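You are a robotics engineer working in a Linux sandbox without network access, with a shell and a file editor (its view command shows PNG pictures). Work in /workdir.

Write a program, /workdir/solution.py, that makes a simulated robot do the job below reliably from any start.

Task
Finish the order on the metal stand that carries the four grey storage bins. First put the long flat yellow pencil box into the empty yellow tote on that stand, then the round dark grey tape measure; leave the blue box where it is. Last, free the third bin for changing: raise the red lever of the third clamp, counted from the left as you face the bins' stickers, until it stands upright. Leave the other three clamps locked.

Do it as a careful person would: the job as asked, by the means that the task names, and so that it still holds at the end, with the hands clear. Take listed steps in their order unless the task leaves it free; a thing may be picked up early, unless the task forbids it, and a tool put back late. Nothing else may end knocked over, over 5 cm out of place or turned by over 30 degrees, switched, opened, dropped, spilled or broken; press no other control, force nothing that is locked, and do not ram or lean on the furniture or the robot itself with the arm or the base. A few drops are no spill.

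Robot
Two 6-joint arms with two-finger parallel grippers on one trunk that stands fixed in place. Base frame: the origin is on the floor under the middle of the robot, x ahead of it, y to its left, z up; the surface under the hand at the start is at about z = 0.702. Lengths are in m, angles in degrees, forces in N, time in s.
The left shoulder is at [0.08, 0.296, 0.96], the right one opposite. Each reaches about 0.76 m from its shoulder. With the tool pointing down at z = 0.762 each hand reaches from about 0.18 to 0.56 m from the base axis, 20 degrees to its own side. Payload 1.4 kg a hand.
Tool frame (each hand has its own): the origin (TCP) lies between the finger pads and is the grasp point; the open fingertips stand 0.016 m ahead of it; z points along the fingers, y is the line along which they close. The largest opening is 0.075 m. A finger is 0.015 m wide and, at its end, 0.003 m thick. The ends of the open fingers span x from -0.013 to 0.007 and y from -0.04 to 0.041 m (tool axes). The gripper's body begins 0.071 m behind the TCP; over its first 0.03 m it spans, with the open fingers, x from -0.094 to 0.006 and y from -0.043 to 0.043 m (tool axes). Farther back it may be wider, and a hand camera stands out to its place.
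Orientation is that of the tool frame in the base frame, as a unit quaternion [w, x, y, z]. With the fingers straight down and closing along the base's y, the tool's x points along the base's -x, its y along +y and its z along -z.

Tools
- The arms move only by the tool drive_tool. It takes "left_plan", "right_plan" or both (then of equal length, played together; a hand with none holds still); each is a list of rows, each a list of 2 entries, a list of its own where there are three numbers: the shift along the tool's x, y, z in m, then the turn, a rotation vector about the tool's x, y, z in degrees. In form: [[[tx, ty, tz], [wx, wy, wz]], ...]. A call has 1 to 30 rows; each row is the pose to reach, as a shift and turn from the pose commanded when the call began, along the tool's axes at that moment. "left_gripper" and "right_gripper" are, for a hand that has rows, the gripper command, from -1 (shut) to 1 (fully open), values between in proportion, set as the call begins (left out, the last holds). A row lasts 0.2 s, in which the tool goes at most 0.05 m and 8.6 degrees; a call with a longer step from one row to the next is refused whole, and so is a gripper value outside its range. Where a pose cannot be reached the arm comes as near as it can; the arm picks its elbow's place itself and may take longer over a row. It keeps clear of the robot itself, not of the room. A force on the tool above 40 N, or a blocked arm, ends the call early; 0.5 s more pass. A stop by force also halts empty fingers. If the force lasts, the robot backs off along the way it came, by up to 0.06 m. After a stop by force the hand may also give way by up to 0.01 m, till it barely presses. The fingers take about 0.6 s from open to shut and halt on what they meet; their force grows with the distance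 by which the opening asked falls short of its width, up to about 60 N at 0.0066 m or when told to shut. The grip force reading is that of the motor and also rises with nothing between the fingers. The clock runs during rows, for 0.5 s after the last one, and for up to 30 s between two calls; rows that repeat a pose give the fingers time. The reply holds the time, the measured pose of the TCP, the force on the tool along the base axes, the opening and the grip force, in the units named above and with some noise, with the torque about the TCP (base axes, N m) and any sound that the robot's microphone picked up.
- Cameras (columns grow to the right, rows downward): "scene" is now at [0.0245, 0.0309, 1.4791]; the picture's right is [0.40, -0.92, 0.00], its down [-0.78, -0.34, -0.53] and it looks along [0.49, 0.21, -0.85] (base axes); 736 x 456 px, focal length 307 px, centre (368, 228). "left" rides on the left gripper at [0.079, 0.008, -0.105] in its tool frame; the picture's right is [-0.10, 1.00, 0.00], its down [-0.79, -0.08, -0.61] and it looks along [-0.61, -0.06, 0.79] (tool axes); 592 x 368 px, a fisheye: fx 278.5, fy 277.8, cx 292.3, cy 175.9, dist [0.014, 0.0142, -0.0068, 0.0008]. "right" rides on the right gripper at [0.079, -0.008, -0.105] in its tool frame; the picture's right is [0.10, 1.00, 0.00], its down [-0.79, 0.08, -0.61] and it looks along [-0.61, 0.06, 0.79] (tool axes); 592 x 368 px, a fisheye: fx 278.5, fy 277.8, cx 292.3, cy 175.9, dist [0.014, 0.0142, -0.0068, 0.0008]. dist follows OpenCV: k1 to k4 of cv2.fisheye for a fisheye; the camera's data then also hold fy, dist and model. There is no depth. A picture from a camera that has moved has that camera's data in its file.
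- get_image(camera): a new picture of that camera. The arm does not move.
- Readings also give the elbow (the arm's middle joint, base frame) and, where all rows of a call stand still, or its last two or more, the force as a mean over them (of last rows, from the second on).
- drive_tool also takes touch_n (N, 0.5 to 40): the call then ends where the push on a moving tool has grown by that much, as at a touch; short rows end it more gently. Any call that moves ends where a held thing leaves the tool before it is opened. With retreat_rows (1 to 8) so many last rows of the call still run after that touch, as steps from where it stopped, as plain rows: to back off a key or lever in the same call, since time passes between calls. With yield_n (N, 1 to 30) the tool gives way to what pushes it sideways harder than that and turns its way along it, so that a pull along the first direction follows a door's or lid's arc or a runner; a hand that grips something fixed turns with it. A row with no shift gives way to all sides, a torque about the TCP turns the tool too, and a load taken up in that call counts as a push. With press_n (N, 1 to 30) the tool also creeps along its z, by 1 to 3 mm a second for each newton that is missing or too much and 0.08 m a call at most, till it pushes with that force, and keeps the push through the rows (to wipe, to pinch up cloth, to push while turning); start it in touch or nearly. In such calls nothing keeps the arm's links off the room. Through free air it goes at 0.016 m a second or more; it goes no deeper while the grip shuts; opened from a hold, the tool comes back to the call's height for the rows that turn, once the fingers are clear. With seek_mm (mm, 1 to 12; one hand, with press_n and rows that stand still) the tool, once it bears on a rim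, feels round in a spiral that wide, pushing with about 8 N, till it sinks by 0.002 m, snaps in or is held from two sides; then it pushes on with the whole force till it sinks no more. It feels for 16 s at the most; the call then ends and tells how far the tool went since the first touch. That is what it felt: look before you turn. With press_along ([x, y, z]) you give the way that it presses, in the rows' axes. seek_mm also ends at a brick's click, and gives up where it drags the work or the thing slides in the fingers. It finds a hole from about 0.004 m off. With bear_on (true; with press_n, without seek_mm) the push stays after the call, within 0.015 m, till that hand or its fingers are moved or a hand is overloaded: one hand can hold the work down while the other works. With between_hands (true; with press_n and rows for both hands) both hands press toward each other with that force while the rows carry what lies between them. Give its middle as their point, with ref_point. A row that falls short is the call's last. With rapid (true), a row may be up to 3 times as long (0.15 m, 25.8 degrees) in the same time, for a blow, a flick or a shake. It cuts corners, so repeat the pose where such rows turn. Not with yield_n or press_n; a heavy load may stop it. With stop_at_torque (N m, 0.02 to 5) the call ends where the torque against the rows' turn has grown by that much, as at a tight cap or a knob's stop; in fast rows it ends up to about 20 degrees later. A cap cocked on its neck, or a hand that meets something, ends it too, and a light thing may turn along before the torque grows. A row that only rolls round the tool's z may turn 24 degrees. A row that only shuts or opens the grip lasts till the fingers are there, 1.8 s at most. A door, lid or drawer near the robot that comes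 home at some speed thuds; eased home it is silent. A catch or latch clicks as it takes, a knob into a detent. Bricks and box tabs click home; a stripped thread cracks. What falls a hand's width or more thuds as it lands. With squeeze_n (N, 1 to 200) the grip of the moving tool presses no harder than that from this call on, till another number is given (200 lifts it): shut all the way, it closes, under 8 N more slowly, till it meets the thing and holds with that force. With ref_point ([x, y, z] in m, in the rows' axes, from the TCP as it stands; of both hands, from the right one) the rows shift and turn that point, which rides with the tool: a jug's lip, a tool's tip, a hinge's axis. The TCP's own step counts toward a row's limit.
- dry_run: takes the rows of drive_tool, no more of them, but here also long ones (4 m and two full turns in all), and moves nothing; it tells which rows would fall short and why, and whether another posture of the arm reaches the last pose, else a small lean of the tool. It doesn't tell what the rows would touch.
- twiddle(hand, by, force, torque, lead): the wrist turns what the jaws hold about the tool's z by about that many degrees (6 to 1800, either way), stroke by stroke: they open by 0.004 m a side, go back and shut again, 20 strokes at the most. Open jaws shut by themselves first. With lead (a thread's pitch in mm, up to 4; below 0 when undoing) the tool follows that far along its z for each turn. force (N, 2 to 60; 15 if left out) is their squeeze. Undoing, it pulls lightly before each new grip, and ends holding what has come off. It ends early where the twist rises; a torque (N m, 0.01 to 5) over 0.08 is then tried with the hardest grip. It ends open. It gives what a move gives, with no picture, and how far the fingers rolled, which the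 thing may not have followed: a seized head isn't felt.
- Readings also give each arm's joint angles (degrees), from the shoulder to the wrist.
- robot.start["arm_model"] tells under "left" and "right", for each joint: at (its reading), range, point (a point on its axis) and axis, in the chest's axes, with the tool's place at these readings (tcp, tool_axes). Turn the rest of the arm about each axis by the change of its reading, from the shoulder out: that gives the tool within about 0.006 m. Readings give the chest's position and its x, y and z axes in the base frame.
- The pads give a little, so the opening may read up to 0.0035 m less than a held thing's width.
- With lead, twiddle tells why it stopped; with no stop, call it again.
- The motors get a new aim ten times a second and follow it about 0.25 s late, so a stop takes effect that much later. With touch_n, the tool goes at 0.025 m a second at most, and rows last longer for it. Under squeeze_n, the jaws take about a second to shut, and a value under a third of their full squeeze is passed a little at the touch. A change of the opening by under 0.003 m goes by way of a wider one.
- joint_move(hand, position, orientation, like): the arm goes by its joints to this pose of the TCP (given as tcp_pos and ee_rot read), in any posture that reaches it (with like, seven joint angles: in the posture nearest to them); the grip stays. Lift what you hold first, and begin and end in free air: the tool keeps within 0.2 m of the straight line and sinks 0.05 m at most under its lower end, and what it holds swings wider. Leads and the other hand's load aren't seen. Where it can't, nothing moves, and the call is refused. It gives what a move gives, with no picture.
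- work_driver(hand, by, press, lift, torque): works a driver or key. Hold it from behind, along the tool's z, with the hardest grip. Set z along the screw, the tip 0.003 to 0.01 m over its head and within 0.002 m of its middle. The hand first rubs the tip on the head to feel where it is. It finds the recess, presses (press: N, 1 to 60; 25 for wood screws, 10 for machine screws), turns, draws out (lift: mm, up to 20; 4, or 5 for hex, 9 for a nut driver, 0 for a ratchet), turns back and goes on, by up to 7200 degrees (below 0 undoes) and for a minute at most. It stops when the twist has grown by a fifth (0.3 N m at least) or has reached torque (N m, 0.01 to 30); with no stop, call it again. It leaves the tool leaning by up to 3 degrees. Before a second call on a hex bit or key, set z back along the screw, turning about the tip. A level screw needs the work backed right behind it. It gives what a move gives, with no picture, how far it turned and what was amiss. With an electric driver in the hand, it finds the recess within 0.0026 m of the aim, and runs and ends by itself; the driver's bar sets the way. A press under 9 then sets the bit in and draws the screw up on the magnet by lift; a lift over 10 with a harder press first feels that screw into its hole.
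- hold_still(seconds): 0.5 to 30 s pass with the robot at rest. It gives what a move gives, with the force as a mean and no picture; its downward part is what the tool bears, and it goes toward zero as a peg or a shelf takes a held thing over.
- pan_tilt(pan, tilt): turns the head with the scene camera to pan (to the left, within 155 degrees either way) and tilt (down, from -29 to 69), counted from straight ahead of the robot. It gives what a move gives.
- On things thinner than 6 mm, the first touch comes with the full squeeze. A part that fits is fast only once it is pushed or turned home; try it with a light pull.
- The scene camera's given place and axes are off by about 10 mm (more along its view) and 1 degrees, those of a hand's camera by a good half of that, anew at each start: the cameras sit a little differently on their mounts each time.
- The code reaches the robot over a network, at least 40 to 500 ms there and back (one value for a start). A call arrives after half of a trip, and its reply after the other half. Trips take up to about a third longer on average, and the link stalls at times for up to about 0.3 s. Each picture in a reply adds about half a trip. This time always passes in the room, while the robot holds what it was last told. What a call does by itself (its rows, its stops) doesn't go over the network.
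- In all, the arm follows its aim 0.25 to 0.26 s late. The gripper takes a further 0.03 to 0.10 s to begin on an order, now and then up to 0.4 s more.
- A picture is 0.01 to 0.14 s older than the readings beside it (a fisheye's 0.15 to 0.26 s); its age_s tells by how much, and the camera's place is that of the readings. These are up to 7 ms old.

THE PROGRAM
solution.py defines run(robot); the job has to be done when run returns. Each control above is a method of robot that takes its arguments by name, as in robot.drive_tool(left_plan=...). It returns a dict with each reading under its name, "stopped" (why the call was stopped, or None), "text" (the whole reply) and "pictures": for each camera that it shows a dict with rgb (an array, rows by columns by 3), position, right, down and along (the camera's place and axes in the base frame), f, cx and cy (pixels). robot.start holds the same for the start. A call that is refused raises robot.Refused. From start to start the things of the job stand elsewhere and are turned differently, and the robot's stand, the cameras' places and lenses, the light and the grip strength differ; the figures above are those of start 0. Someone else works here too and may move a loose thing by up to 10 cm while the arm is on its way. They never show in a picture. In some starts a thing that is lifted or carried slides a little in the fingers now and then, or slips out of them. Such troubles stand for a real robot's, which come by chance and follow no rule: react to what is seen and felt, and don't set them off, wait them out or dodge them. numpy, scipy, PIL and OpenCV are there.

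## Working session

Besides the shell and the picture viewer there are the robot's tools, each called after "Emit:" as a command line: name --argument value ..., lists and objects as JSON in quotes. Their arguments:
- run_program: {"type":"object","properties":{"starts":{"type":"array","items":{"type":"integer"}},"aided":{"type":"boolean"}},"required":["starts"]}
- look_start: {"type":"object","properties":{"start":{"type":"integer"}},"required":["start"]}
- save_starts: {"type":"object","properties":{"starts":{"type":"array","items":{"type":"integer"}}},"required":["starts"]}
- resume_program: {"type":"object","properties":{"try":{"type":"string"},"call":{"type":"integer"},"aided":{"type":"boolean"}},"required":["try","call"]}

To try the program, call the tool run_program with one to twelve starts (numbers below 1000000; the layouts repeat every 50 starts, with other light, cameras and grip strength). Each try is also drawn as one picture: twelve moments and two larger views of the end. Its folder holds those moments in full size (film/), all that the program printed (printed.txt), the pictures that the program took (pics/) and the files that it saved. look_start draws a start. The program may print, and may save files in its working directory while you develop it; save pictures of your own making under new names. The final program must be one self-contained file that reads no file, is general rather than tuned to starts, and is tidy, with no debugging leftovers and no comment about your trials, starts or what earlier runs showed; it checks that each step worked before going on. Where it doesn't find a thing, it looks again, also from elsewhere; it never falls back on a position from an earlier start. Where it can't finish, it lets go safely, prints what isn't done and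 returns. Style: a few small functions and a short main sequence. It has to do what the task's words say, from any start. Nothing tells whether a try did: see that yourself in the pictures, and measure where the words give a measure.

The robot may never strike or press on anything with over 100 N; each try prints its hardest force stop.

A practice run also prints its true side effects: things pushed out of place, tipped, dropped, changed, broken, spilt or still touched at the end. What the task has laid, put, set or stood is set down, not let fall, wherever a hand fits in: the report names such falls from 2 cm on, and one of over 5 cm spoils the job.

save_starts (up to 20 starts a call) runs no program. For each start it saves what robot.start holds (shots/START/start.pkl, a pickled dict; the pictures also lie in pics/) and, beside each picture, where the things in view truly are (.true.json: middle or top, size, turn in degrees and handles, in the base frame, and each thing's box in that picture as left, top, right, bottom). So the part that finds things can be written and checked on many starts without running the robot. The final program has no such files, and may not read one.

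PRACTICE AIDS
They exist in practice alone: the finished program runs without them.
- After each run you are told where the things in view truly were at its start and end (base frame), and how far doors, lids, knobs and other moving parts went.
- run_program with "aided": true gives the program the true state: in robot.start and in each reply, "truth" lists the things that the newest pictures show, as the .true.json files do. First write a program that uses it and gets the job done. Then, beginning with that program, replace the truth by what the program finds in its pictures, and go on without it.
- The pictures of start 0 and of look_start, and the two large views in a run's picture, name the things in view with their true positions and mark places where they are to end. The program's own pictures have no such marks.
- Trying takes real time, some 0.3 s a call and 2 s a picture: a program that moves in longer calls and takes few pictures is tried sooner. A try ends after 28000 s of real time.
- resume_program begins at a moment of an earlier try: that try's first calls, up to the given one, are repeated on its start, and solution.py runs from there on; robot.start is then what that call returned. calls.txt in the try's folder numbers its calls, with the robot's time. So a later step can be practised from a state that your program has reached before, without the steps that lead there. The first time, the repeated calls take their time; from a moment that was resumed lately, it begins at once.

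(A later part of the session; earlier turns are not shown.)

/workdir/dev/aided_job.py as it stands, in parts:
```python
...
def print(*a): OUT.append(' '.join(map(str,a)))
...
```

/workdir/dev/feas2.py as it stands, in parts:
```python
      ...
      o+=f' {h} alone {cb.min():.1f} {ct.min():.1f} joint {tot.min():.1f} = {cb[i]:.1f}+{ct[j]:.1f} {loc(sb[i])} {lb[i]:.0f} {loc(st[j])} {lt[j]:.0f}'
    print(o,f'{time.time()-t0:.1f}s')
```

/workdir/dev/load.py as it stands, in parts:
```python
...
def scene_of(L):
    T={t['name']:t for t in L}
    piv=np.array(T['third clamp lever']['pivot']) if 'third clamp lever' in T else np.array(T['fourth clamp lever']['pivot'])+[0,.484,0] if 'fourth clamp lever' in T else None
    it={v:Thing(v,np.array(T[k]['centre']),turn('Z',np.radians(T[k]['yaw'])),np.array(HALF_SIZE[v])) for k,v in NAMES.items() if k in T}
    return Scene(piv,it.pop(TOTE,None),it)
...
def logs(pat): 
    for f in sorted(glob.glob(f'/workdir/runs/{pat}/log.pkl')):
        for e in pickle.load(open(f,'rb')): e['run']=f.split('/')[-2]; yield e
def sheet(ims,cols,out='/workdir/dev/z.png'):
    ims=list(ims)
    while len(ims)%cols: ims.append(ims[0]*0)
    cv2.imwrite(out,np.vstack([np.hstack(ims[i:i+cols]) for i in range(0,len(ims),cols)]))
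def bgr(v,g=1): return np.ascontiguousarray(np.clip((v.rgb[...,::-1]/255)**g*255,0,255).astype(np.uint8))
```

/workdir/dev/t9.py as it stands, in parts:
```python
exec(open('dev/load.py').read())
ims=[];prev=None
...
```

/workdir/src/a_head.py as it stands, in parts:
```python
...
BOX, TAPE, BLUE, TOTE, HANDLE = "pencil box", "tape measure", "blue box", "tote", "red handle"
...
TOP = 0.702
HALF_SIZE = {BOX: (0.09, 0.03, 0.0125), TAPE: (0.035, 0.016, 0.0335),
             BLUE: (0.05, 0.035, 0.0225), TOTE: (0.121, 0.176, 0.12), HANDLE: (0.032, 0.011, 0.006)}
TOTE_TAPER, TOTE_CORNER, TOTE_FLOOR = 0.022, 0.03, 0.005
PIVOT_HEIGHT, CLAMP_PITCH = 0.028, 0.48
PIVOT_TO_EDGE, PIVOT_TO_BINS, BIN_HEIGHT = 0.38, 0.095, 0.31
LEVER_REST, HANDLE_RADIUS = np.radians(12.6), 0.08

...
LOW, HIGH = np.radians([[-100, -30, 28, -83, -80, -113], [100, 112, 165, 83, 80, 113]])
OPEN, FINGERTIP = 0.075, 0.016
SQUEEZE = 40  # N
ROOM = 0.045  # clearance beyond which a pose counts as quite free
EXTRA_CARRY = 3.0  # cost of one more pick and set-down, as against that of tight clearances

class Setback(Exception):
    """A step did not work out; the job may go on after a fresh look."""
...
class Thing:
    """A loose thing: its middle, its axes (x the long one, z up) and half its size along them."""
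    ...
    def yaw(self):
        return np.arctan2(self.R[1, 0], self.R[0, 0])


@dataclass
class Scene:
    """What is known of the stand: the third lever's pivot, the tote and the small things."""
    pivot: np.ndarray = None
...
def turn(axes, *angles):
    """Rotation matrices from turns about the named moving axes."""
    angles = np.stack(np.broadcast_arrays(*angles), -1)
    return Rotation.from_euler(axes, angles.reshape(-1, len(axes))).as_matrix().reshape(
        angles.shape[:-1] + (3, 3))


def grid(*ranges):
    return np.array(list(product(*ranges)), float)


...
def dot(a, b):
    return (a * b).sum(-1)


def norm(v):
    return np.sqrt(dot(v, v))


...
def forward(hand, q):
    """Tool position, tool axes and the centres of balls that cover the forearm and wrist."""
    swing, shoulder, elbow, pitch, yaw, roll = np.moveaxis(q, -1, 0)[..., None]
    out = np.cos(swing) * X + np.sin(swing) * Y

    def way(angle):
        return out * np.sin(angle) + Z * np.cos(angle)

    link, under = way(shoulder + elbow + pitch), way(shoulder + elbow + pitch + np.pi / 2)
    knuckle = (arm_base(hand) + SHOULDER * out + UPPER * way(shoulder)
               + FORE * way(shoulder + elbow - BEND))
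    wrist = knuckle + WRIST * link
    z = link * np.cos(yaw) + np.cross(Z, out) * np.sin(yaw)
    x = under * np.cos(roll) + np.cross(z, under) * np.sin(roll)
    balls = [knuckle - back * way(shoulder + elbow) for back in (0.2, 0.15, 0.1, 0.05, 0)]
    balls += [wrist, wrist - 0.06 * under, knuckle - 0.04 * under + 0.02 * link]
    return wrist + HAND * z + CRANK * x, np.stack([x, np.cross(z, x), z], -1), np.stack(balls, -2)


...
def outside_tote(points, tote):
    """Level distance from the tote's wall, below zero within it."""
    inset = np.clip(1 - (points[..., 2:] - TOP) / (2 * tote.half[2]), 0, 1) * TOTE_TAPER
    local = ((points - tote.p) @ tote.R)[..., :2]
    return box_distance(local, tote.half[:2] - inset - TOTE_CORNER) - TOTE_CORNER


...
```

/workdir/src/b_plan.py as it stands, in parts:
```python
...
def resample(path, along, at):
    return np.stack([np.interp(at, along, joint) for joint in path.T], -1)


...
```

View /workdir/dev/z.png

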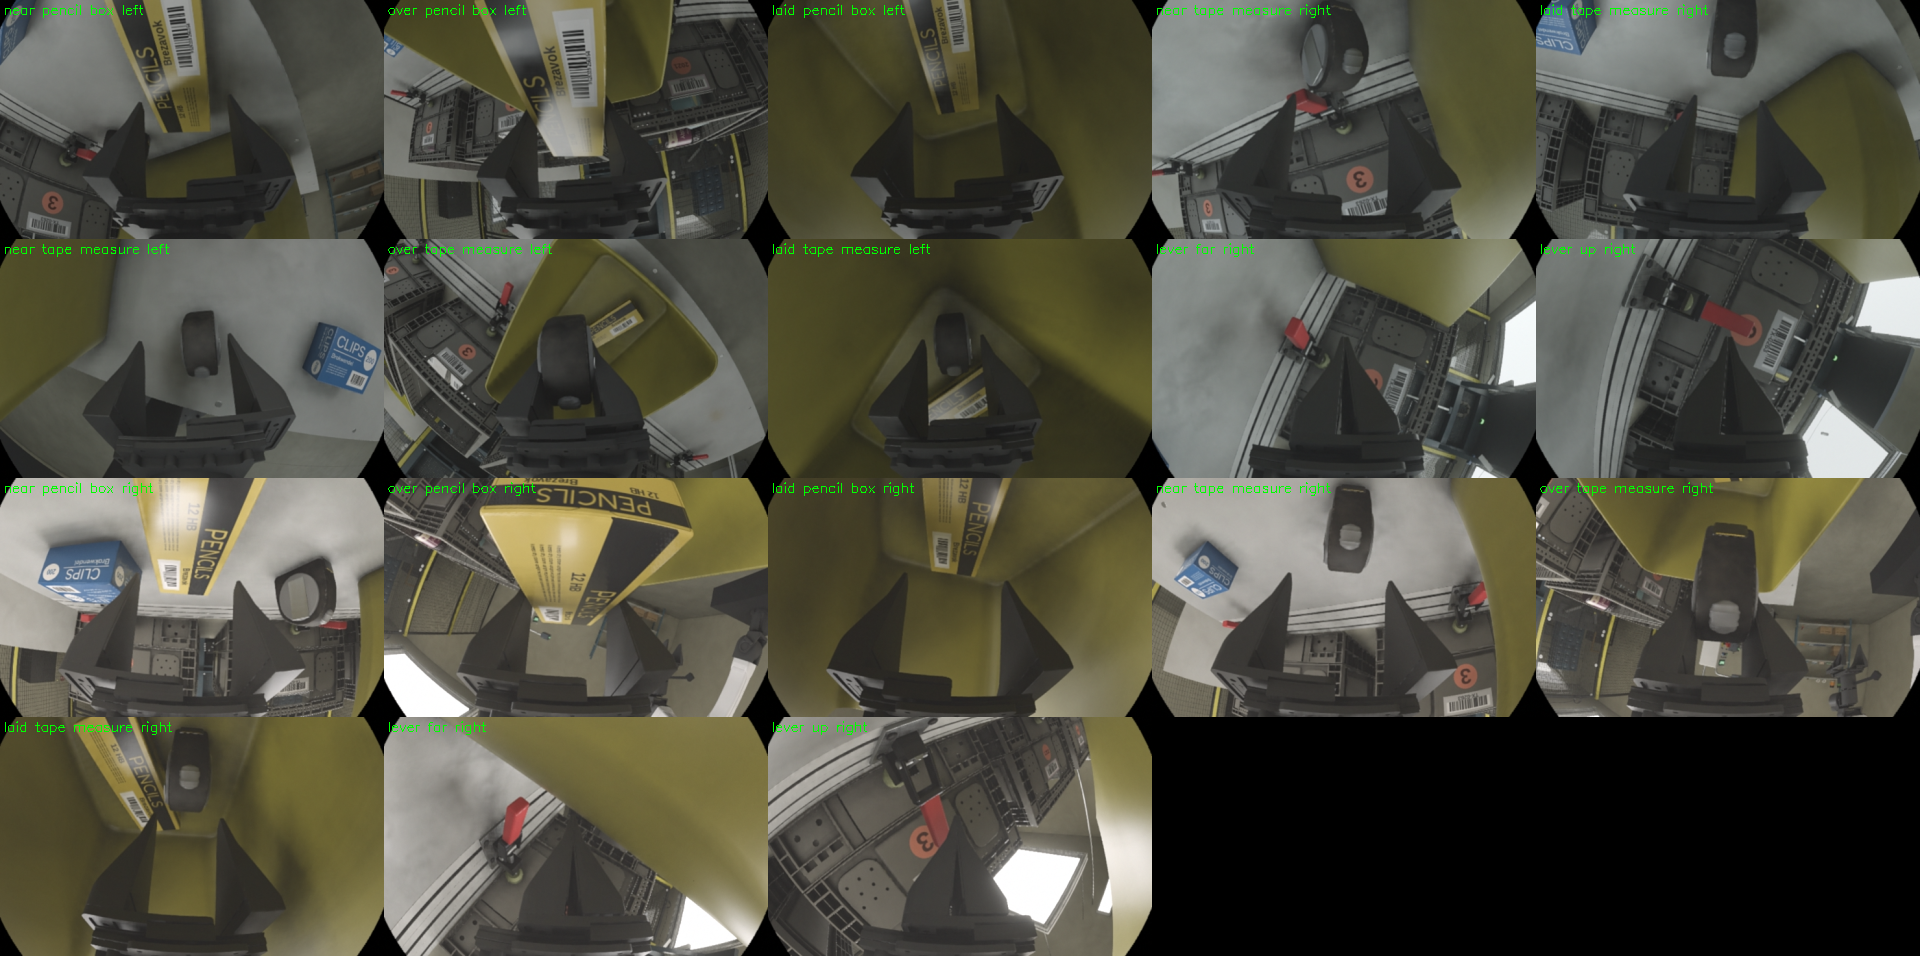

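```bash
cd /workdir && python3 - <<'E'
s=open('src/a_head.py').read()
s=s.replace("PIVOT_HEIGHT, CLAMP_PITCH = 0.028, 0.48\n","PIVOT_HEIGHT, CLAMP_PITCH = 0.028, 0.48\nOUTER_HANDLES = np.array([(-0.0765, 0.95, 0.018), (-0.0765, -0.484, 0.018)])  # from the third pivot\n")
s=s.replace("OPEN, FINGERTIP = 0.075, 0.016\n","""OPEN, FINGERTIP = 0.075, 0.016
FINGER = np.array([(-41.2, 0, -35), (-26.3, 0, -12), (-15.7, 0, 4), (-4.6, 0, 16), (7, 0, 16), (7, 2.4, 16),
                   (7, 7.3, -10.9), (7, 23.4, -49.3), (7, 23.4, -66)]) / 1000  # outline for the hand camera
""")
open('src/a_head.py','w').write(s)
E
cat > src/c_vision.py <<'E'


# ---------------------------------------------------------------- vision

class Camera:
    """A picture's camera; mount is the shift and turn by which it sits off its given place."""

    def __init__(self, picture, mount):
        axes = np.stack([picture["right"], picture["down"], picture["along"]], 1)
        self.place = picture["position"] + axes @ mount[:3]
        self.axes = axes @ cv2.Rodrigues(mount[3:])[0]
        self.focal = np.array([picture["f"], picture.get("fy", picture["f"])])
        self.centre = np.array([picture["cx"], picture["cy"]]) - 0.5
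        self.bend = np.r_[picture["dist"][::-1], 1] if picture.get("model") == "fisheye" else None

    def pixels(self, points):
        local = (points - self.place) @ self.axes
        if self.bend is None:
            scale = 1 / np.maximum(local[..., 2], 0.01)
        else:
            off = norm(local[..., :2]) + 1e-9
            angle = np.arctan2(off, local[..., 2])
            scale = angle * np.polyval(self.bend, angle ** 2) / off
        return self.centre + self.focal * local[..., :2] * scale[..., None]

    def at_height(self, pixels, z):
        flat = (pixels - self.centre) / self.focal
        off = angle = norm(flat)[..., None] + 1e-9
        for _ in range(4):
            angle = np.arctan(off) if self.bend is None else off / np.polyval(self.bend, angle ** 2)
        rays = np.concatenate([flat / off * np.sin(angle), np.cos(angle)], -1) @ self.axes.T
        return self.place + rays * (z - self.place[2]) / np.minimum(rays[..., 2:], -1e-3)


class View(Camera):
    """A camera with its picture, the colour cast taken out, and a mask of what is hidden in it."""

    def __init__(self, picture, mount=np.zeros(6)):
        super().__init__(picture, mount)
        rgb = cv2.GaussianBlur(picture["rgb"].astype(np.float32), (0, 0), 0.7) + 1
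        grey = rgb[(rgb.min(-1) > 0.75 * rgb.max(-1)) & (rgb.max(-1) < 245)
                   & (rgb[..., 1] > np.percentile(rgb[..., 1], 75))]
        self.rgb = rgb / (np.median(grey / grey.mean(-1, keepdims=True), 0) if len(grey) > 10000 else 1)
        self.hidden = np.ones(rgb.shape[:2], np.uint8)
        self.hidden[3:-3, 3:-3] = 0

    def cue(self, name):
        """An image in which the named thing is brighter than its surroundings, by about one."""
        r, g, b = np.moveaxis(self.rgb, -1, 0)
        if name == TAPE:
            return -np.log(self.rgb.max(-1) + 5)
        if name == BOX:
            return 5 * np.maximum(np.minimum(r - b, 1.5 * (g - b)), -5) / np.percentile(g, 85)
        colour = {TOTE: np.minimum(r, g) - b, BLUE: b - r, HANDLE: r - g - 2 * np.maximum(g - b, 0)}[name]
        return np.clip(2.2 * colour / (self.rgb.mean(-1) + 15), 0, 1)

    def cover(self, points, margin=1):
        """A mask of the convex shape that these points span."""
        chords = np.linspace(points[:, None], points, 5).reshape(-1, 3)
        hull = cv2.convexHull(np.clip(self.pixels(chords), -2000, 2000).round().astype(np.int32))
        mask = cv2.fillConvexPoly(np.zeros_like(self.hidden), hull, 1)
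        return cv2.polylines(mask, [hull], True, 1, 2 * margin - 1)


def sample(image, pixels):
    return map_coordinates(image, [pixels[..., 1], pixels[..., 0]], order=1, mode="nearest")


def contrast(cue, pixels, outward):
    return sample(cue, pixels - 1.5 * outward) - sample(cue, pixels + 1.5 * outward)


def corners(thing):
    """Points that span a thing's shape."""
    local = grid((-1, 1), (-1, 1), (-1, 1)) * thing.half
    if thing.name == TAPE:
        arc = np.linspace(0, np.pi, 11)
        arch = np.vstack([np.c_[np.cos(arc), np.sin(arc)], grid((-1, 1), [-0.7]), grid((-0.8, 0.8), [-1])])
        local = np.array([(x, side, z) for x, z in arch for side in (-1, 1)])
        local = local[:, [0, 1, 2] if thing.half[2] > thing.half[1] else [0, 2, 1]] * thing.half
    if thing.name == TOTE:
        local[:, :2] -= np.sign(local[:, :2]) * (TOTE_CORNER + TOTE_TAPER * (local[:, 2:] < 0))
        local = (local[:, None] + TOTE_CORNER * turn("Z", np.arange(16) * np.pi / 8) @ X).reshape(-1, 3)
    return thing.p + local @ thing.R.T


def trace(camera, line, count):
    """Points spread along a line as the camera sees it, and the way across it in the picture."""
    along = np.r_[0, np.cumsum(norm(np.diff(camera.pixels(line), axis=0)))]
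    at = (np.arange(count) + 0.5) / count * along[-1]
    points = resample(line, along, at)
    way = camera.pixels(resample(line, along, at + 0.05)) - camera.pixels(points)
    return points, way[:, ::-1] * (1, -1) / (norm(way)[:, None] + 1e-9)


def outline(camera, thing, count=90):
    """Points along a thing's outline, and the way outward in the picture."""
    points = corners(thing)
    sight = points - camera.place
    axis = (sight / norm(sight)[:, None]).mean(0)
    across = np.cross(axis, camera.axes[:, 0])
    flat = sight @ np.c_[np.cross(across, axis), across] / np.maximum(sight @ axis, 0.01)[:, None]
    ring = cv2.convexHull(flat.astype(np.float32), returnPoints=False).ravel()
    return trace(camera, points[np.r_[ring, ring[0]]], count)


def fit(view, cue, guess, doubt, reaches):
    """Draws a thing's outline onto the edges in the picture.

    doubt is how far the guess may be off (shift in m, then turn in rad) and reaches how many
    pixels to search in each round. Gives the share of the outline found and the fitted thing.
    """
    change, thing = np.zeros(6), guess

    def moved(change):
        shift, spin = (change * doubt).reshape(2, 3)
        return replace(guess, p=guess.p + shift, R=cv2.Rodrigues(spin)[0] @ guess.R)

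    def misses(change):
        trial = moved(change)
        return dot(view.pixels(trial.p + local @ trial.R.T) - edges, outward)

    for reach in reaches:
        points, outward = outline(view, thing)
        pixels, local = view.pixels(points), (points - thing.p) @ thing.R
        offsets = np.linspace(-reach, reach, 41)
        probes = pixels[:, None] + offsets[:, None] * outward[:, None]
        steps = contrast(cue, probes, outward[:, None]) * (sample(view.hidden, probes) == 0)
        edges = pixels + offsets[(steps * (1 - 0.5 * (offsets / reach) ** 2)).argmax(1), None] * outward
        weight = np.clip((steps.max(1) - 0.08) / 0.25, 0, 1) * (sample(view.hidden, pixels) == 0)
        for _ in range(3):
            miss = misses(change)
            slope = np.stack([misses(change + step) - miss for step in 1e-3 * np.eye(6)]) / 1e-3
            pull = slope * weight / (1 + (3 * miss / reach) ** 2) / (2 + reach / 2) ** 2
            change = change - np.linalg.solve(pull @ slope.T + np.eye(6), pull @ miss + change)
        thing = moved(change)
    points, outward = outline(view, thing)
    pixels = view.pixels(points)
    found = np.tanh(contrast(cue, pixels, outward) / 0.5)[sample(view.hidden, pixels) == 0]
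    return found.sum() / max(len(found), 0.4 * len(points)), thing


def locate(view, guesses, spread, doubt):
    """The thing that shows best within spread metres of any of these guesses, or None."""
    if not guesses:
        return None
    cue = view.cue(guesses[0].name)
    shifts = grid(*[np.linspace(-spread, spread, 25)] * 2, [0])
    blur = max(spread / 15 * view.focal[0] / norm(guesses[0].p - view.place), 0.8)
    slopes = np.array(np.gradient(cv2.GaussianBlur(cue, (0, 0), blur))[::-1])
    slopes *= (view.hidden == 0) / np.sqrt((slopes ** 2).sum(0) + (0.1 / blur) ** 2)
    ranked = []
    for guess in guesses:
        points, outward = outline(view, guess, 60)
        pixels = view.pixels(points + shifts[:, None])
        rise = sample(slopes[0], pixels) @ outward[:, 0] + sample(slopes[1], pixels) @ outward[:, 1]
        ranked.append((rise.min(), replace(guess, p=guess.p + shifts[rise.argmin()])))
    ranked.sort(key=lambda entry: entry[0])
    fits = [fit(view, cue, guess, doubt, np.geomspace(5 * blur, 2, 5)) for _, guess in ranked[:5]]
    share, thing = max(fits, key=lambda entry: entry[0] - 0.06 * entry[1].tipped)
    view.share = share
    return thing if share > 0.35 else None


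def blobs(view, mask, height, least_area):
    """Where the patches of a mask lie, taken to be at that height; the largest first."""
    _, _, stats, centres = cv2.connectedComponentsWithStats(mask.astype(np.uint8))
    places = view.at_height(centres[1:], height)
    areas = stats[1:, cv2.CC_STAT_AREA] * ((places - view.place) @ view.axes[:, 2] / view.focal[0]) ** 2
    return [places[i] for i in np.argsort(-areas) if areas[i] > least_area]


def calibrate_head(pictures):
    """The head camera's mount and the third pivot, from the outer red handles in several views."""
    seen = []
    for picture in pictures:
        view = View(picture)
        for place in blobs(view, view.cue(HANDLE) > 0.9, TOP + PIVOT_HEIGHT + OUTER_HANDLES[0, 2], 6e-4):
            ends = view.pixels(place + grid((-0.05, 0.05), (-0.025, 0.025), [0]))
            if place[0] < 0.9 and not sample(view.hidden, ends).any():
                seen.append((picture, view.pixels(place), place - OUTER_HANDLES))
    pairs = [(first[2][0], last[2][1]) for first, last in product(seen, seen)]
    pairs = [pair for pair in pairs if norm(pair[0] - pair[1]) < 0.12]
    if not pairs:
        raise Setback("the row of clamps is not in sight")
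    rough = np.median(np.mean(pairs, 1), 0)
    marks = [(picture, pixel, handle) for picture, pixel, pivots in seen
             for handle, pivot in zip(OUTER_HANDLES, pivots) if norm(pivot - rough) < 0.13]

    def misses(x):
        off = [Camera(picture, x[:6]).pixels(rough + np.r_[x[6:8], 0] + turn("Z", x[8]) @ handle) - pixel
               for picture, pixel, handle in marks]
        return np.r_[np.ravel(off), 0.2 * x / (0.01, 0.01, 0.02, 0.02, 0.02, 0.02, 1, 1, 0.01)]

    best = least_squares(misses, np.zeros(9), loss="soft_l1", f_scale=0.4, x_scale=0.01).x
    return best[:6], rough + np.r_[best[6:8], 0]


def finger_lines(p, R, gap):
    return [p + ((FINGER + gap / 2 * Y) * (1, side, 1))[::side] @ R.T for side in (-1, 1)]


MOUNT_SHIFTS = grid(*[np.arange(-0.0168, 0.017, 0.0012)] * 3)


def finger_match(picture, p, R):
    """How well the open fingers show where they should, for each shift of the hand camera."""
    view, score = View(picture), 0
    for line in finger_lines(p, R, OPEN):
        points, outward = trace(view, line, 30)
        pixels = view.pixels(points - (MOUNT_SHIFTS @ view.axes.T)[:, None])
        score += np.tanh(contrast(view.cue(TAPE), pixels, outward) / 0.5).sum(1)
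    return score


def rough_places(view, name, region):
    """Where patches with the named thing's colour lie in this region of the picture."""
    cue, half = view.cue(name), HALF_SIZE[name]
    size = int(view.focal[0] * 0.02 / (view.place[2] - TOP)) | 1
    if name in (BOX, TAPE):
        cue = cv2.morphologyEx(cue, cv2.MORPH_TOPHAT, np.ones((5 * size, 5 * size)))
    mask = (cue > (0.7 if name == TOTE else 0.35)) & (view.hidden == 0) & (region > 0)
    mask = cv2.morphologyEx(mask.astype(np.uint8), cv2.MORPH_OPEN, np.ones((size // 3 | 1,) * 2))
    mask = cv2.morphologyEx(mask, cv2.MORPH_CLOSE, np.ones((size, size)))
    return blobs(view, mask, TOP + half[2], 0.5 * half[0] * half[1])


def ways_to_lie(name, places):
    """Guesses at these places: turned any way, upright or tipped on its side."""
    long, wide, high = HALF_SIZE[name]
    halves = np.array([(long, wide, high), (long, high, wide)][:1 + (name in (BOX, TAPE))])
    return [Thing(name, np.r_[place[:2], TOP + half[2]], R, half)
            for place, half, R in product(places, halves, turn("Z", np.radians(range(0, 180, 9))))]


def find_things(view, pivot, names):
    """Those of the named things that show on the stand's top."""
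    for clamp in pivot + np.outer(range(-1, 3), CLAMP_PITCH * Y):
        view.hidden |= view.cover(clamp + grid((-0.045, 0.1), (-0.022, 0.022), (-PIVOT_HEIGHT, 0.02)))
    things = {}
    for name in names:
        region = view.cover(pivot + grid((0.01 - PIVOT_TO_EDGE, 0.02), (-0.65, 1.1),
                                         (-PIVOT_HEIGHT, 2 * HALF_SIZE[name][2] - PIVOT_HEIGHT)))
        places = rough_places(view, name, region)[:1 if name == TOTE else 3]
        thing = locate(view, ways_to_lie(name, places), 0.6 * max(HALF_SIZE[name]) + 0.01, ON_STAND)
        if thing:
            things[name] = thing; thing.share = view.share
            view.hidden |= view.cover(corners(thing), 3 if name == TOTE else 2)
    return things
E
sed -i 's/^EXTRA_CARRY = 3.0.*/&\nON_STAND = (0.05, 0.05, 1e-4, 1e-4, 1e-4, 0.5)  # how far off a guessed pose may be (m, rad)\nBY_HAND = (0.015, 0.015, 0.008, 0.04, 0.04, 0.1)/' src/a_head.py
python3 - <<'E'
s=open('/workdir/src/a_head.py').read()
s=s.replace("""        return np.arctan2(self.R[1, 0], self.R[0, 0])
""","""        return np.arctan2(self.R[1, 0], self.R[0, 0])

    @property
    def tipped(self):
        return self.half[2] != HALF_SIZE[self.name][2]
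""")
open('/workdir/src/a_head.py','w').write(s)
E
cat > dev/t7.py <<'E'
exec(open('dev/load.py').read())
from collections import defaultdict
D=defaultdict(list)
for e in logs(sys.argv[1]):
    if e['cam']=='scene' and e['tag'] in('sweep','parked'): D[e['run']].append(e)
ims=[]
for r,L in D.items():
  first=[e['tag'] for e in L].index('parked')
  m,pv=calibrate_head([e['pic'] for e in L[:first+1]])
  for e in L[first:]:
    v=View(e['pic'],m); T=scene_of(e['T'].values()); t0=time.time()
    o=r[4:]+' '+str(((pv-T.pivot)*1000)[:2].round()); off=pv-T.pivot if first==0 else 0
    th=find_things(v,pv,(TOTE,BLUE,BOX,TAPE)); im=bgr(v); bad=False
    for n in (TOTE,BLUE,BOX,TAPE):
        t=T.tote if n==TOTE else T.items[n]; inside=n!=TOTE and outside_tote(t.p,T.tote)<0
        if n in th:
            dy=(np.degrees(th[n].yaw-t.yaw)+90)%180-90; bad|=inside or abs(dy)>8 or norm(th[n].p-t.p-off)>.015
            o+=f' {n[:4]} '+('FALSE' if inside else f'{((th[n].p-t.p-off)*1000)[:2].round()} {dy:.0f}')+('*' if th[n].tipped else '')+' (%.2f)'%th[n].share
            cv2.polylines(im,[v.pixels(outline(v,th[n])[0]).round().astype(np.int32)],True,(0,255,0))
        elif not inside: o+=f' {n} MISSING'; bad=True
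    if e is L[first] or bad: print(o,f'{time.time()-t0:.1f}s')
    if bad: ims.append(im[60:380,40:])
if ims: sheet(ims[:9],3)
E
python3 dev/t7.py '00[678]*'
```

```text
start1 [10. -0.] tote [-3. -5.] -0 (0.63) blue [-0. -2.] 0 (0.58) penc [-0. -4.] -0 (0.86) tape [-3. -2.] -2 (0.73) 1.0s
start1 [10. -0.] tote [-3. -5.] -0 (0.62) blue [ 0. -2.] -0 (0.58) tape FALSE (0.45) 0.8s
start0 [-22.  -3.] tote [-0.  0.] -1 (0.73) blue [ 3. -1.] 0 (0.69) penc [2. 1.] 0 (0.75) tape [-0.  1.] -1 (0.87) 1.0s
start0 [-22.  -3.] tote [-0. -0.] -1 (0.73) blue [ 3. -1.] 0 (0.69) tape FALSE (0.36) 0.8s
start16 [-6.  8.] tote [-2. -3.] 0 (0.73) blue [ 0. -2.] 0 (0.72) penc [ 1. -3.] 0 (0.80) tape [-2. -1.] 1 (0.66) 1.0s
start16 [-6.  8.] tote [-2. -2.] 0 (0.73) blue [ 0. -2.] -0 (0.72) tape FALSE (0.38) 0.8s
start19 [-1.  0.] tote [-3.  1.] 0 (0.67) blue [1. 1.] 0 (0.59) penc [1. 1.] -0 (0.90) tape [-2.  1.] -4 (0.64) 1.1s
start24 [ 5. -9.] tote [-4. -3.] 1 (0.71) blue [ 1. -0.] 1 (0.80) penc [ 1. -0.] -0 (0.88) tape [-2.  1.] -1 (0.83) 1.2s
start24 [ 5. -9.] tote [-4. -3.] 1 (0.71) blue [ 1. -0.] 1 (0.83) tape FALSE (0.46) 0.8s
start5 [13. 49.] tote [ -4. -17.] 0 (0.69) blue [ 4. -9.] 0 (0.56) penc [  0. -11.] 0 (0.78) tape [ -0. -17.] -4 (0.82) 1.0s
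start5 [13. 49.] tote [ -4. -17.] 1 (0.69) blue [ 4. -9.] 0 (0.56) penc [  2. -18.] 0 (0.95) tape [ -0. -17.] -4 (0.81) 0.9s
start5 [13. 49.] tote [ -4. -17.] 0 (0.69) blue [ 4. -9.] 0 (0.56) tape [ -0. -17.] -4 (0.82) 0.7s
start5 [13. 49.] tote [ -4. -17.] 1 (0.69) blue [ 4. -9.] 0 (0.56) tape [ -0. -17.] -4 (0.82) 0.8s
start5 [13. 49.] tote [ -4. -17.] 1 (0.69) blue [ 4. -9.] 0 (0.56) tape FALSE (0.37) 0.8s
start8 [ -6. -19.] tote [-4.  9.] -0 (0.70) blue [-0.  4.] 0 (0.62) penc [-1.  6.] -1 (0.78) tape [-2.  8.] 2 (0.68) 1.0s
start8 [ -6. -19.] tote [-4.  9.] -1 (0.71) blue [-0.  4.] -0 (0.62) penc [-1.  7.] -1 (0.91) tape [-2.  5.] 8* (0.77) 1.1s
start8 [ -6. -19.] tote [-4.  9.] -0 (0.71) blue [-0.  4.] -0 (0.62) penc [-1.  6.] -1 (0.90) tape [-2.  6.] 6* (0.80) 0.9s
start8 [ -6. -19.] tote [-4.  9.] -0 (0.70) blue [-0.  4.] -0 (0.62) penc [-0.  7.] -1 (0.89) tape [-2.  5.] 11* (0.78) 0.9s
start8 [ -6. -19.] tote [-4.  9.] -0 (0.71) blue [-0.  4.] 0 (0.62) penc [0. 7.] -0 (0.88) tape [-2.  5.] 12* (0.82) 0.9s
start8 [ -6. -19.] tote [-4.  9.] -0 (0.71) blue [-0.  4.] -0 (0.62) penc [-0.  6.] -0 (0.88) tape FALSE (0.49) 1.0s
start10 [-1.  2.] tote [-4.  0.] 1 (0.66) blue [-0.  1.] 0 (0.77) penc [-0.  1.] -0 (0.80) tape [-3.  1.] -3 (0.83) 0.9s
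start11 [-1. -1.] tote [-4. -2.] 0 (0.67) blue [-0. -2.] 0 (0.67) penc [ 0. -2.] -0 (0.63) tape [-2. -0.] -1 (0.80) 1.1s
start12 [-0.  0.] tote [-3. -2.] 0 (0.68) blue [ 1. -0.] -0 (0.62) penc [ 1. -2.] -1 (0.74) tape [-1.  0.] -2 (0.79) 1.0s
start13 [0. 3.] tote [-4.  2.] 0 (0.72) blue [1. 2.] 0 (0.64) penc [-0.  1.] -0 (0.88) tape [-2.  2.] -1 (0.71) 1.1s
start16 [1. 0.] tote [-2. -1.] -0 (0.72) blue [ 1. -1.] -0 (0.72) penc [ 2. -2.] 0 (0.82) tape [-1. -0.] 0 (0.66) 1.0s
start2 [-2.  1.] tote [-4. -0.] -1 (0.78) blue [-1.  0.] 0 (0.84) penc [-3. -1.] -0 (0.88) tape [-2.  2.] -4 (0.81) 1.0s
start3 [-1.  1.] tote [-3. -2.] 1 (0.68) blue [1. 0.] -0 (0.70) penc [-0. -1.] -1 (0.88) tape [-2. -0.] 1 (0.73) 0.9s
start4 [1. 0.] tote [-2. -0.] 0 (0.79) blue [ 1. -1.] 0 (0.72) penc [ 1. -2.] 0 (0.81) tape [-0.  1.] -1 (0.79) 1.0s
start5 [0. 1.] tote [-3. -1.] -0 (0.69) blue [ 0. -1.] 1 (0.57) penc [-2. -0.] -0 (0.77) tape [-1. -1.] -3 (0.81) 1.0s
start6 [-1.  1.] tote [-5. -0.] 1 (0.72) blue [-0.  0.] 0 (0.61) penc [-0. -1.] 0 (0.87) tape [-3.  0.] -1 (0.68) 0.9s
start7 [1. 1.] tote [-2.  0.] 1 (0.68) blue [2. 0.] 1 (0.59) penc [1. 0.] -1 (0.80) tape [-0.  1.] -2 (0.73) 0.9s
start9 [-1. -0.] tote [-4. -4.] 1 (0.60) blue [ 1. -1.] -0 (0.75) penc [-0. -3.] -1 (0.84) tape [-1. -1.] 2 (0.78) 1.0s
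```

```bash
cd /workdir && cat > dev/t10.py <<'E'
exec(open('dev/load.py').read())
ims=[];prev=None
for e in logs('00[678]*'):
    if e['tag']!='parked': continue
    T=scene_of(e['T'].values()); t=T.items[TAPE]
    key=(e['run'],tuple(t.p.round(2)))
    if key==prev or outside_tote(t.p,T.tote)<0: continue
    prev=key
    m,pv=calibrate_head([e['pic']]); v=View(e['pic'],m); cue=v.cue(TAPE)
    th=find_things(v,pv,(TOTE,BLUE,BOX)); G=ways_to_lie(TAPE,[t.p+pv-T.pivot])
    a=locate(v,[g for g in G if not g.tipped],.03,ON_STAND); sa=v.share; b=locate(v,[g for g in G if g.tipped],.03,ON_STAND); sb=v.share
    u=v.pixels(a.p).astype(int)-22; im=cv2.resize(bgr(v,.7)[u[1]:u[1]+44,u[0]:u[0]+44],None,fx=6,fy=6,interpolation=cv2.INTER_CUBIC)
    cv2.polylines(im,[((v.pixels(outline(v,a)[0])-u+.5)*6).round().astype(np.int32)],True,(0,255,0))
    cv2.putText(im,'%s %.2f %.2f y%.0f t%.0f'%(e['run'][9:],sa,sb,np.degrees(t.yaw),e['T'][TAPE]['tilt']),(3,14),0,0.45,(0,0,255),1); ims.append(im)
sheet(ims,7)
E
python3 dev/t10.py
```

```text
(no output)
```

View /workdir/dev/z.png

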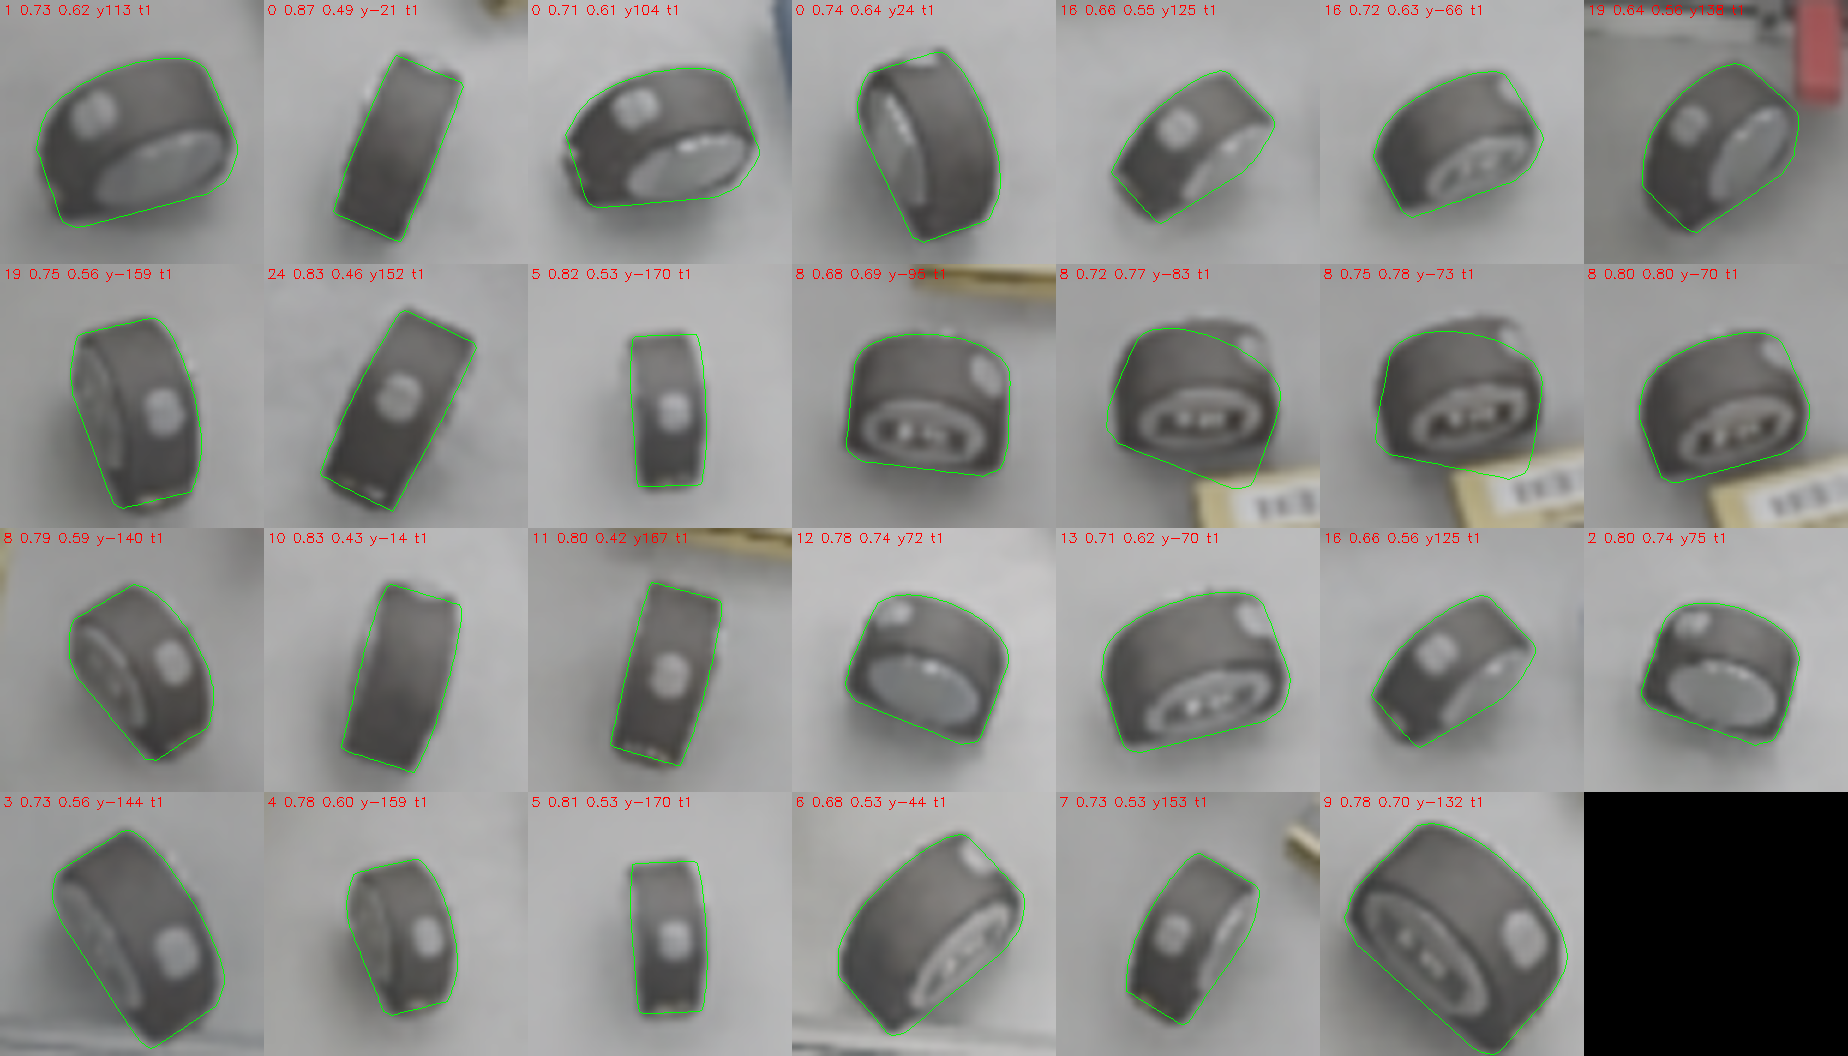

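```bash
cd /workdir && python3 - <<'E'
s=open('src/c_vision.py').read()
s=s.replace("""    return trace(camera, points[np.r_[ring, ring[0]]], count)
""","""    return trace(camera, points[np.r_[ring, ring[0]]], count)


def hub_shows(view, cue, tape):
    \"\"\"How much lighter than its case the tape measure is where its hub should be.\"\"\"
    long, wide, high = tape.R.T
    face, up = (high, wide) if tape.tipped else (wide, high)
    angles = np.arange(12)[:, None] * np.pi / 6
    ring = tape.p + tape.half.min() * face * np.sign(face @ (view.place - tape.p))
    ring = ring + 0.021 * (np.cos(angles) * long + np.sin(angles) * up)
    case = sample(cue, view.pixels(tape.p + 0.7 * (corners(tape) - tape.p)))
    return np.percentile(case, 70) - np.percentile(sample(cue, view.pixels(ring)), 70)
""")
s=s.replace("""    found = np.tanh(contrast(cue, pixels, outward) / 0.5)[sample(view.hidden, pixels) == 0]
    return found.sum() / max(len(found), 0.4 * len(points)), thing
""","""    found = np.where(sample(view.hidden, pixels), 0.3, np.tanh(contrast(cue, pixels, outward) / 0.5))
    return found.mean() + (0.4 * hub_shows(view, cue, thing) if thing.name == TAPE else 0), thing
""")
s=s.replace("share > 0.35","share > 0.42")
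s=s.replace("""    mask = (cue > (0.7 if name == TOTE else 0.35)) & (view.hidden == 0) & (region > 0)
    mask = cv2.morphologyEx(mask.astype(np.uint8), cv2.MORPH_OPEN, np.ones((size // 3 | 1,) * 2))
""","""    mask = region & (view.hidden == 0) & (cue > (0.3 if name == BOX else 0.5))
    if name == TAPE:
        mask = cv2.morphologyEx(mask, cv2.MORPH_OPEN, np.ones((size - 2, size - 2)))
""")
s=s[:s.index("def find_things")]+'''def find_things(view, pivot, names):
    """Those of the named things that show on the stand's top."""
    region = view.cover(pivot + grid((0.01 - PIVOT_TO_EDGE, 0), (-0.65, 1.1), (-PIVOT_HEIGHT, 0.02)))
    for clamp in pivot + np.outer(range(-1, 3), CLAMP_PITCH * Y):
        region &= 1 - view.cover(clamp + grid((-0.045, 0.1), (-0.022, 0.022), (-PIVOT_HEIGHT, 0.02)))
    things = {}
    for name in names:
        places = rough_places(view, name, region)[:1 if name == TOTE else 3]
        thing = locate(view, ways_to_lie(name, places), 0.6 * max(HALF_SIZE[name]) + 0.01, ON_STAND)
        if thing:
            things[name] = thing; thing.share = view.share
            region &= 1 - view.cover(corners(thing), 2)
        if thing and name == TOTE:
            view.hidden |= view.cover(corners(thing), 3)
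    return things
'''
open('src/c_vision.py','w').write(s)
E
sed -i 's/; ims.append(im)$/; ims.append(im); print("%.2f/%.2f"%(sa,sb),end=" ")/' dev/t10.py; python3 dev/t10.py; echo; python3 dev/t7.py '00[678]*' | sed 's/blue.*penc/ penc/'
```

```text
start1 [10. -0.] tote [-3. -5.] -0 (0.64)  penc [-0. -4.] -0 (0.86) tape [-3. -2.] -0 (0.82) 0.9s
start0 [-22.  -3.] tote [-0.  0.] -1 (0.73)  penc [2. 1.] 0 (0.75) tape [-0.  1.] 0 (0.98) 0.7s
start16 [-6.  8.] tote [-2. -3.] 0 (0.74)  penc [ 1. -3.] 0 (0.80) tape [-2. -0.] 3 (0.85) 1.0s
start19 [-1.  0.] tote [-3.  1.] 0 (0.67)  penc [1. 1.] -0 (0.90) tape [-2.  1.] -4 (0.80) 0.7s
start24 [ 5. -9.] tote [-4. -3.] 1 (0.72)  penc [ 1. -0.] -0 (0.88) tape [-2.  1.] -0 (0.98) 0.7s
start5 [13. 49.] tote [ -4. -17.] 1 (0.69)  penc [  0. -11.] 0 (0.78) tape [ -0. -17.] -4 (0.93) 0.7s
start5 [13. 49.] tote [ -4. -17.] 1 (0.69)  penc [  2. -18.] 0 (0.95) tape [ -0. -17.] -4 (0.93) 0.7s
start5 [13. 49.] tote [ -4. -17.] 0 (0.69) blue [ 4. -9.] 0 (0.56) tape [ -0. -17.] -4 (0.94) 0.7s
start5 [13. 49.] tote [ -4. -17.] 1 (0.69) blue [ 4. -9.] 0 (0.56) tape [ -1. -17.] -4 (0.95) 0.7s
start5 [13. 49.] tote [ -4. -17.] 0 (0.69) blue [ 4. -9.] 0 (0.56) 0.3s
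start8 [ -6. -19.] tote [-4.  9.] -0 (0.70)  penc [-1.  6.] -1 (0.78) tape [-2.  8.] 1 (0.75) 0.9s
start8 [ -6. -19.] tote [-4.  9.] -1 (0.71)  penc [-1.  7.] -1 (0.91) tape [ 1. 10.] -89* (0.81) 0.8s
start8 [ -6. -19.] tote [-4.  9.] -0 (0.70)  penc [-0.  7.] -1 (0.89) tape [-6.  8.] -15 (0.79) 0.8s
start8 [ -6. -19.] tote [-4.  9.] -0 (0.70)  penc [-0.  6.] -1 (0.88) tape [-6.  9.] -13 (0.81) 0.8s
start8 [ -6. -19.] tote [-4.  9.] -1 (0.71)  penc [0. 7.] -0 (0.88) tape [-7.  8.] -17 (0.79) 0.8s
start8 [ -6. -19.] tote [-4.  9.] -0 (0.71)  penc [-0.  6.] -0 (0.88) tape FALSE (0.57) 0.7s
start10 [-1.  2.] tote [-3.  1.] 1 (0.67)  penc [-0.  1.] -0 (0.80) tape [-3.  1.] -3 (0.95) 0.8s
start11 [-1. -1.] tote [-4. -2.] -0 (0.67)  penc [ 0. -2.] -1 (0.63) tape [-2. -0.] -1 (0.88) 0.7s
start12 [-0.  0.] tote [-3. -2.] 0 (0.68)  penc [ 1. -2.] -1 (0.74) tape [-1.  0.] -2 (0.87) 0.7s
start13 [0. 3.] tote [-4.  2.] 0 (0.72)  penc [0. 1.] -0 (0.88) tape [-2.  2.] -2 (0.85) 0.7s
start16 [1. 0.] tote [-3. -2.] 0 (0.73)  penc [ 2. -2.] 0 (0.82) tape [-1. -0.] 1 (0.84) 0.8s
start2 [-2.  1.] tote [-4. -0.] -1 (0.78)  penc [-2. -1.] -0 (0.88) tape [-2.  2.] -4 (0.90) 0.6s
start3 [-1.  1.] tote [-3. -2.] 1 (0.68)  penc [-0. -1.] -1 (0.88) tape [-2. -0.] 0 (0.80) 0.7s
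start4 [1. 0.] tote [-2. -0.] 0 (0.78)  penc [ 1. -2.] 0 (0.81) tape [-0.  1.] -2 (0.82) 0.9s
start5 [0. 1.] tote [-3. -1.] -0 (0.69)  penc [-2. -0.] -0 (0.77) tape [-1. -1.] -4 (0.92) 0.7s
start6 [-1.  1.] tote [-5. -0.] 1 (0.72)  penc [-0. -1.] 0 (0.87) tape [-3.  0.] -1 (0.88) 0.7s
start7 [1. 1.] tote [-2.  0.] 1 (0.68)  penc [1. 0.] -1 (0.80) tape [-0.  1.] -1 (0.90) 0.7s
start9 [-1. -0.] tote [-4. -4.] 1 (0.60)  penc [-0. -3.] -1 (0.84) tape [-1. -1.] 1 (0.83) 0.7ssed: -e expression #1, char 51: unknown option to 's'
```

```bash
cd /workdir && cat > dev/t10.py <<'E'
exec(open('dev/load.py').read())
ims=[];prev=None
for e in logs('00[78]_start[8012]*'):
    if e['tag']!='parked': continue
    T=scene_of(e['T'].values()); t=T.items[TAPE]
    key=(e['run'],tuple(t.p.round(2)))
    if key==prev or outside_tote(t.p,T.tote)<0: continue
    prev=key
    m,pv=calibrate_head([e['pic']]); v=View(e['pic'],m); cue=v.cue(TAPE)
    th=find_things(v,pv,(TOTE,BLUE,BOX)); G=ways_to_lie(TAPE,[t.p+pv-T.pivot])
    a=locate(v,[g for g in G if not g.tipped],.03,ON_STAND); sa=v.share; b=locate(v,[g for g in G if g.tipped],.03,ON_STAND); sb=v.share
    c=locate(v,[replace(t,p=a.p)],.03,(.05,.05,1e-4,1e-4,1e-4,1e-4)); sc=v.share
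    u=v.pixels(a.p).astype(int)-22; im=cv2.resize(bgr(v,.7)[u[1]:u[1]+44,u[0]:u[0]+44],None,fx=6,fy=6,interpolation=cv2.INTER_CUBIC)
    f=lambda P:((v.pixels(P)-u+.5)*6).round().astype(np.int32)
    cv2.polylines(im,[f(outline(v,c)[0])],True,(0,255,0))
    an=np.arange(12)[:,None]*np.pi/6; w=c.R[:,1]; ring=c.p+.016*w*np.sign(w@(v.place-c.p))+.021*(np.cos(an)*c.R[:,0]+np.sin(an)*Z)
    for q in f(ring): cv2.circle(im,tuple(map(int,q)),2,(0,0,255),-1)
    cv2.putText(im,'%s %.2f %.2f true %.2f y%.0f'%(e['run'][9:],sa,sb,sc,np.degrees(t.yaw)),(3,14),0,0.45,(0,0,255),1); ims.append(im)
sheet(ims[:14],7)
E
python3 dev/t10.py; grep -h -A12 '"tape measure"' shots/8/pics/000_scene.true.json | tr -d ' \n' | cut -c1-300
```

```text
{"time_s":0.0,"things":[{"name":"pencilbox","centre":[0.545,-0.143,0.714],"size":[0.18,0.06,0.025],"yaw":90.0,"tilt":0,"foot_top_z":[0.702,0.727],"box":[485,256,562,306]},{"name":"sparetote","centre":[0.483,0.241,0.822],"size":[0.25,0.36,0.24],"yaw":-51.0,"tilt":0,"foot_top_z":[0.702,0.942],"box":[3
```

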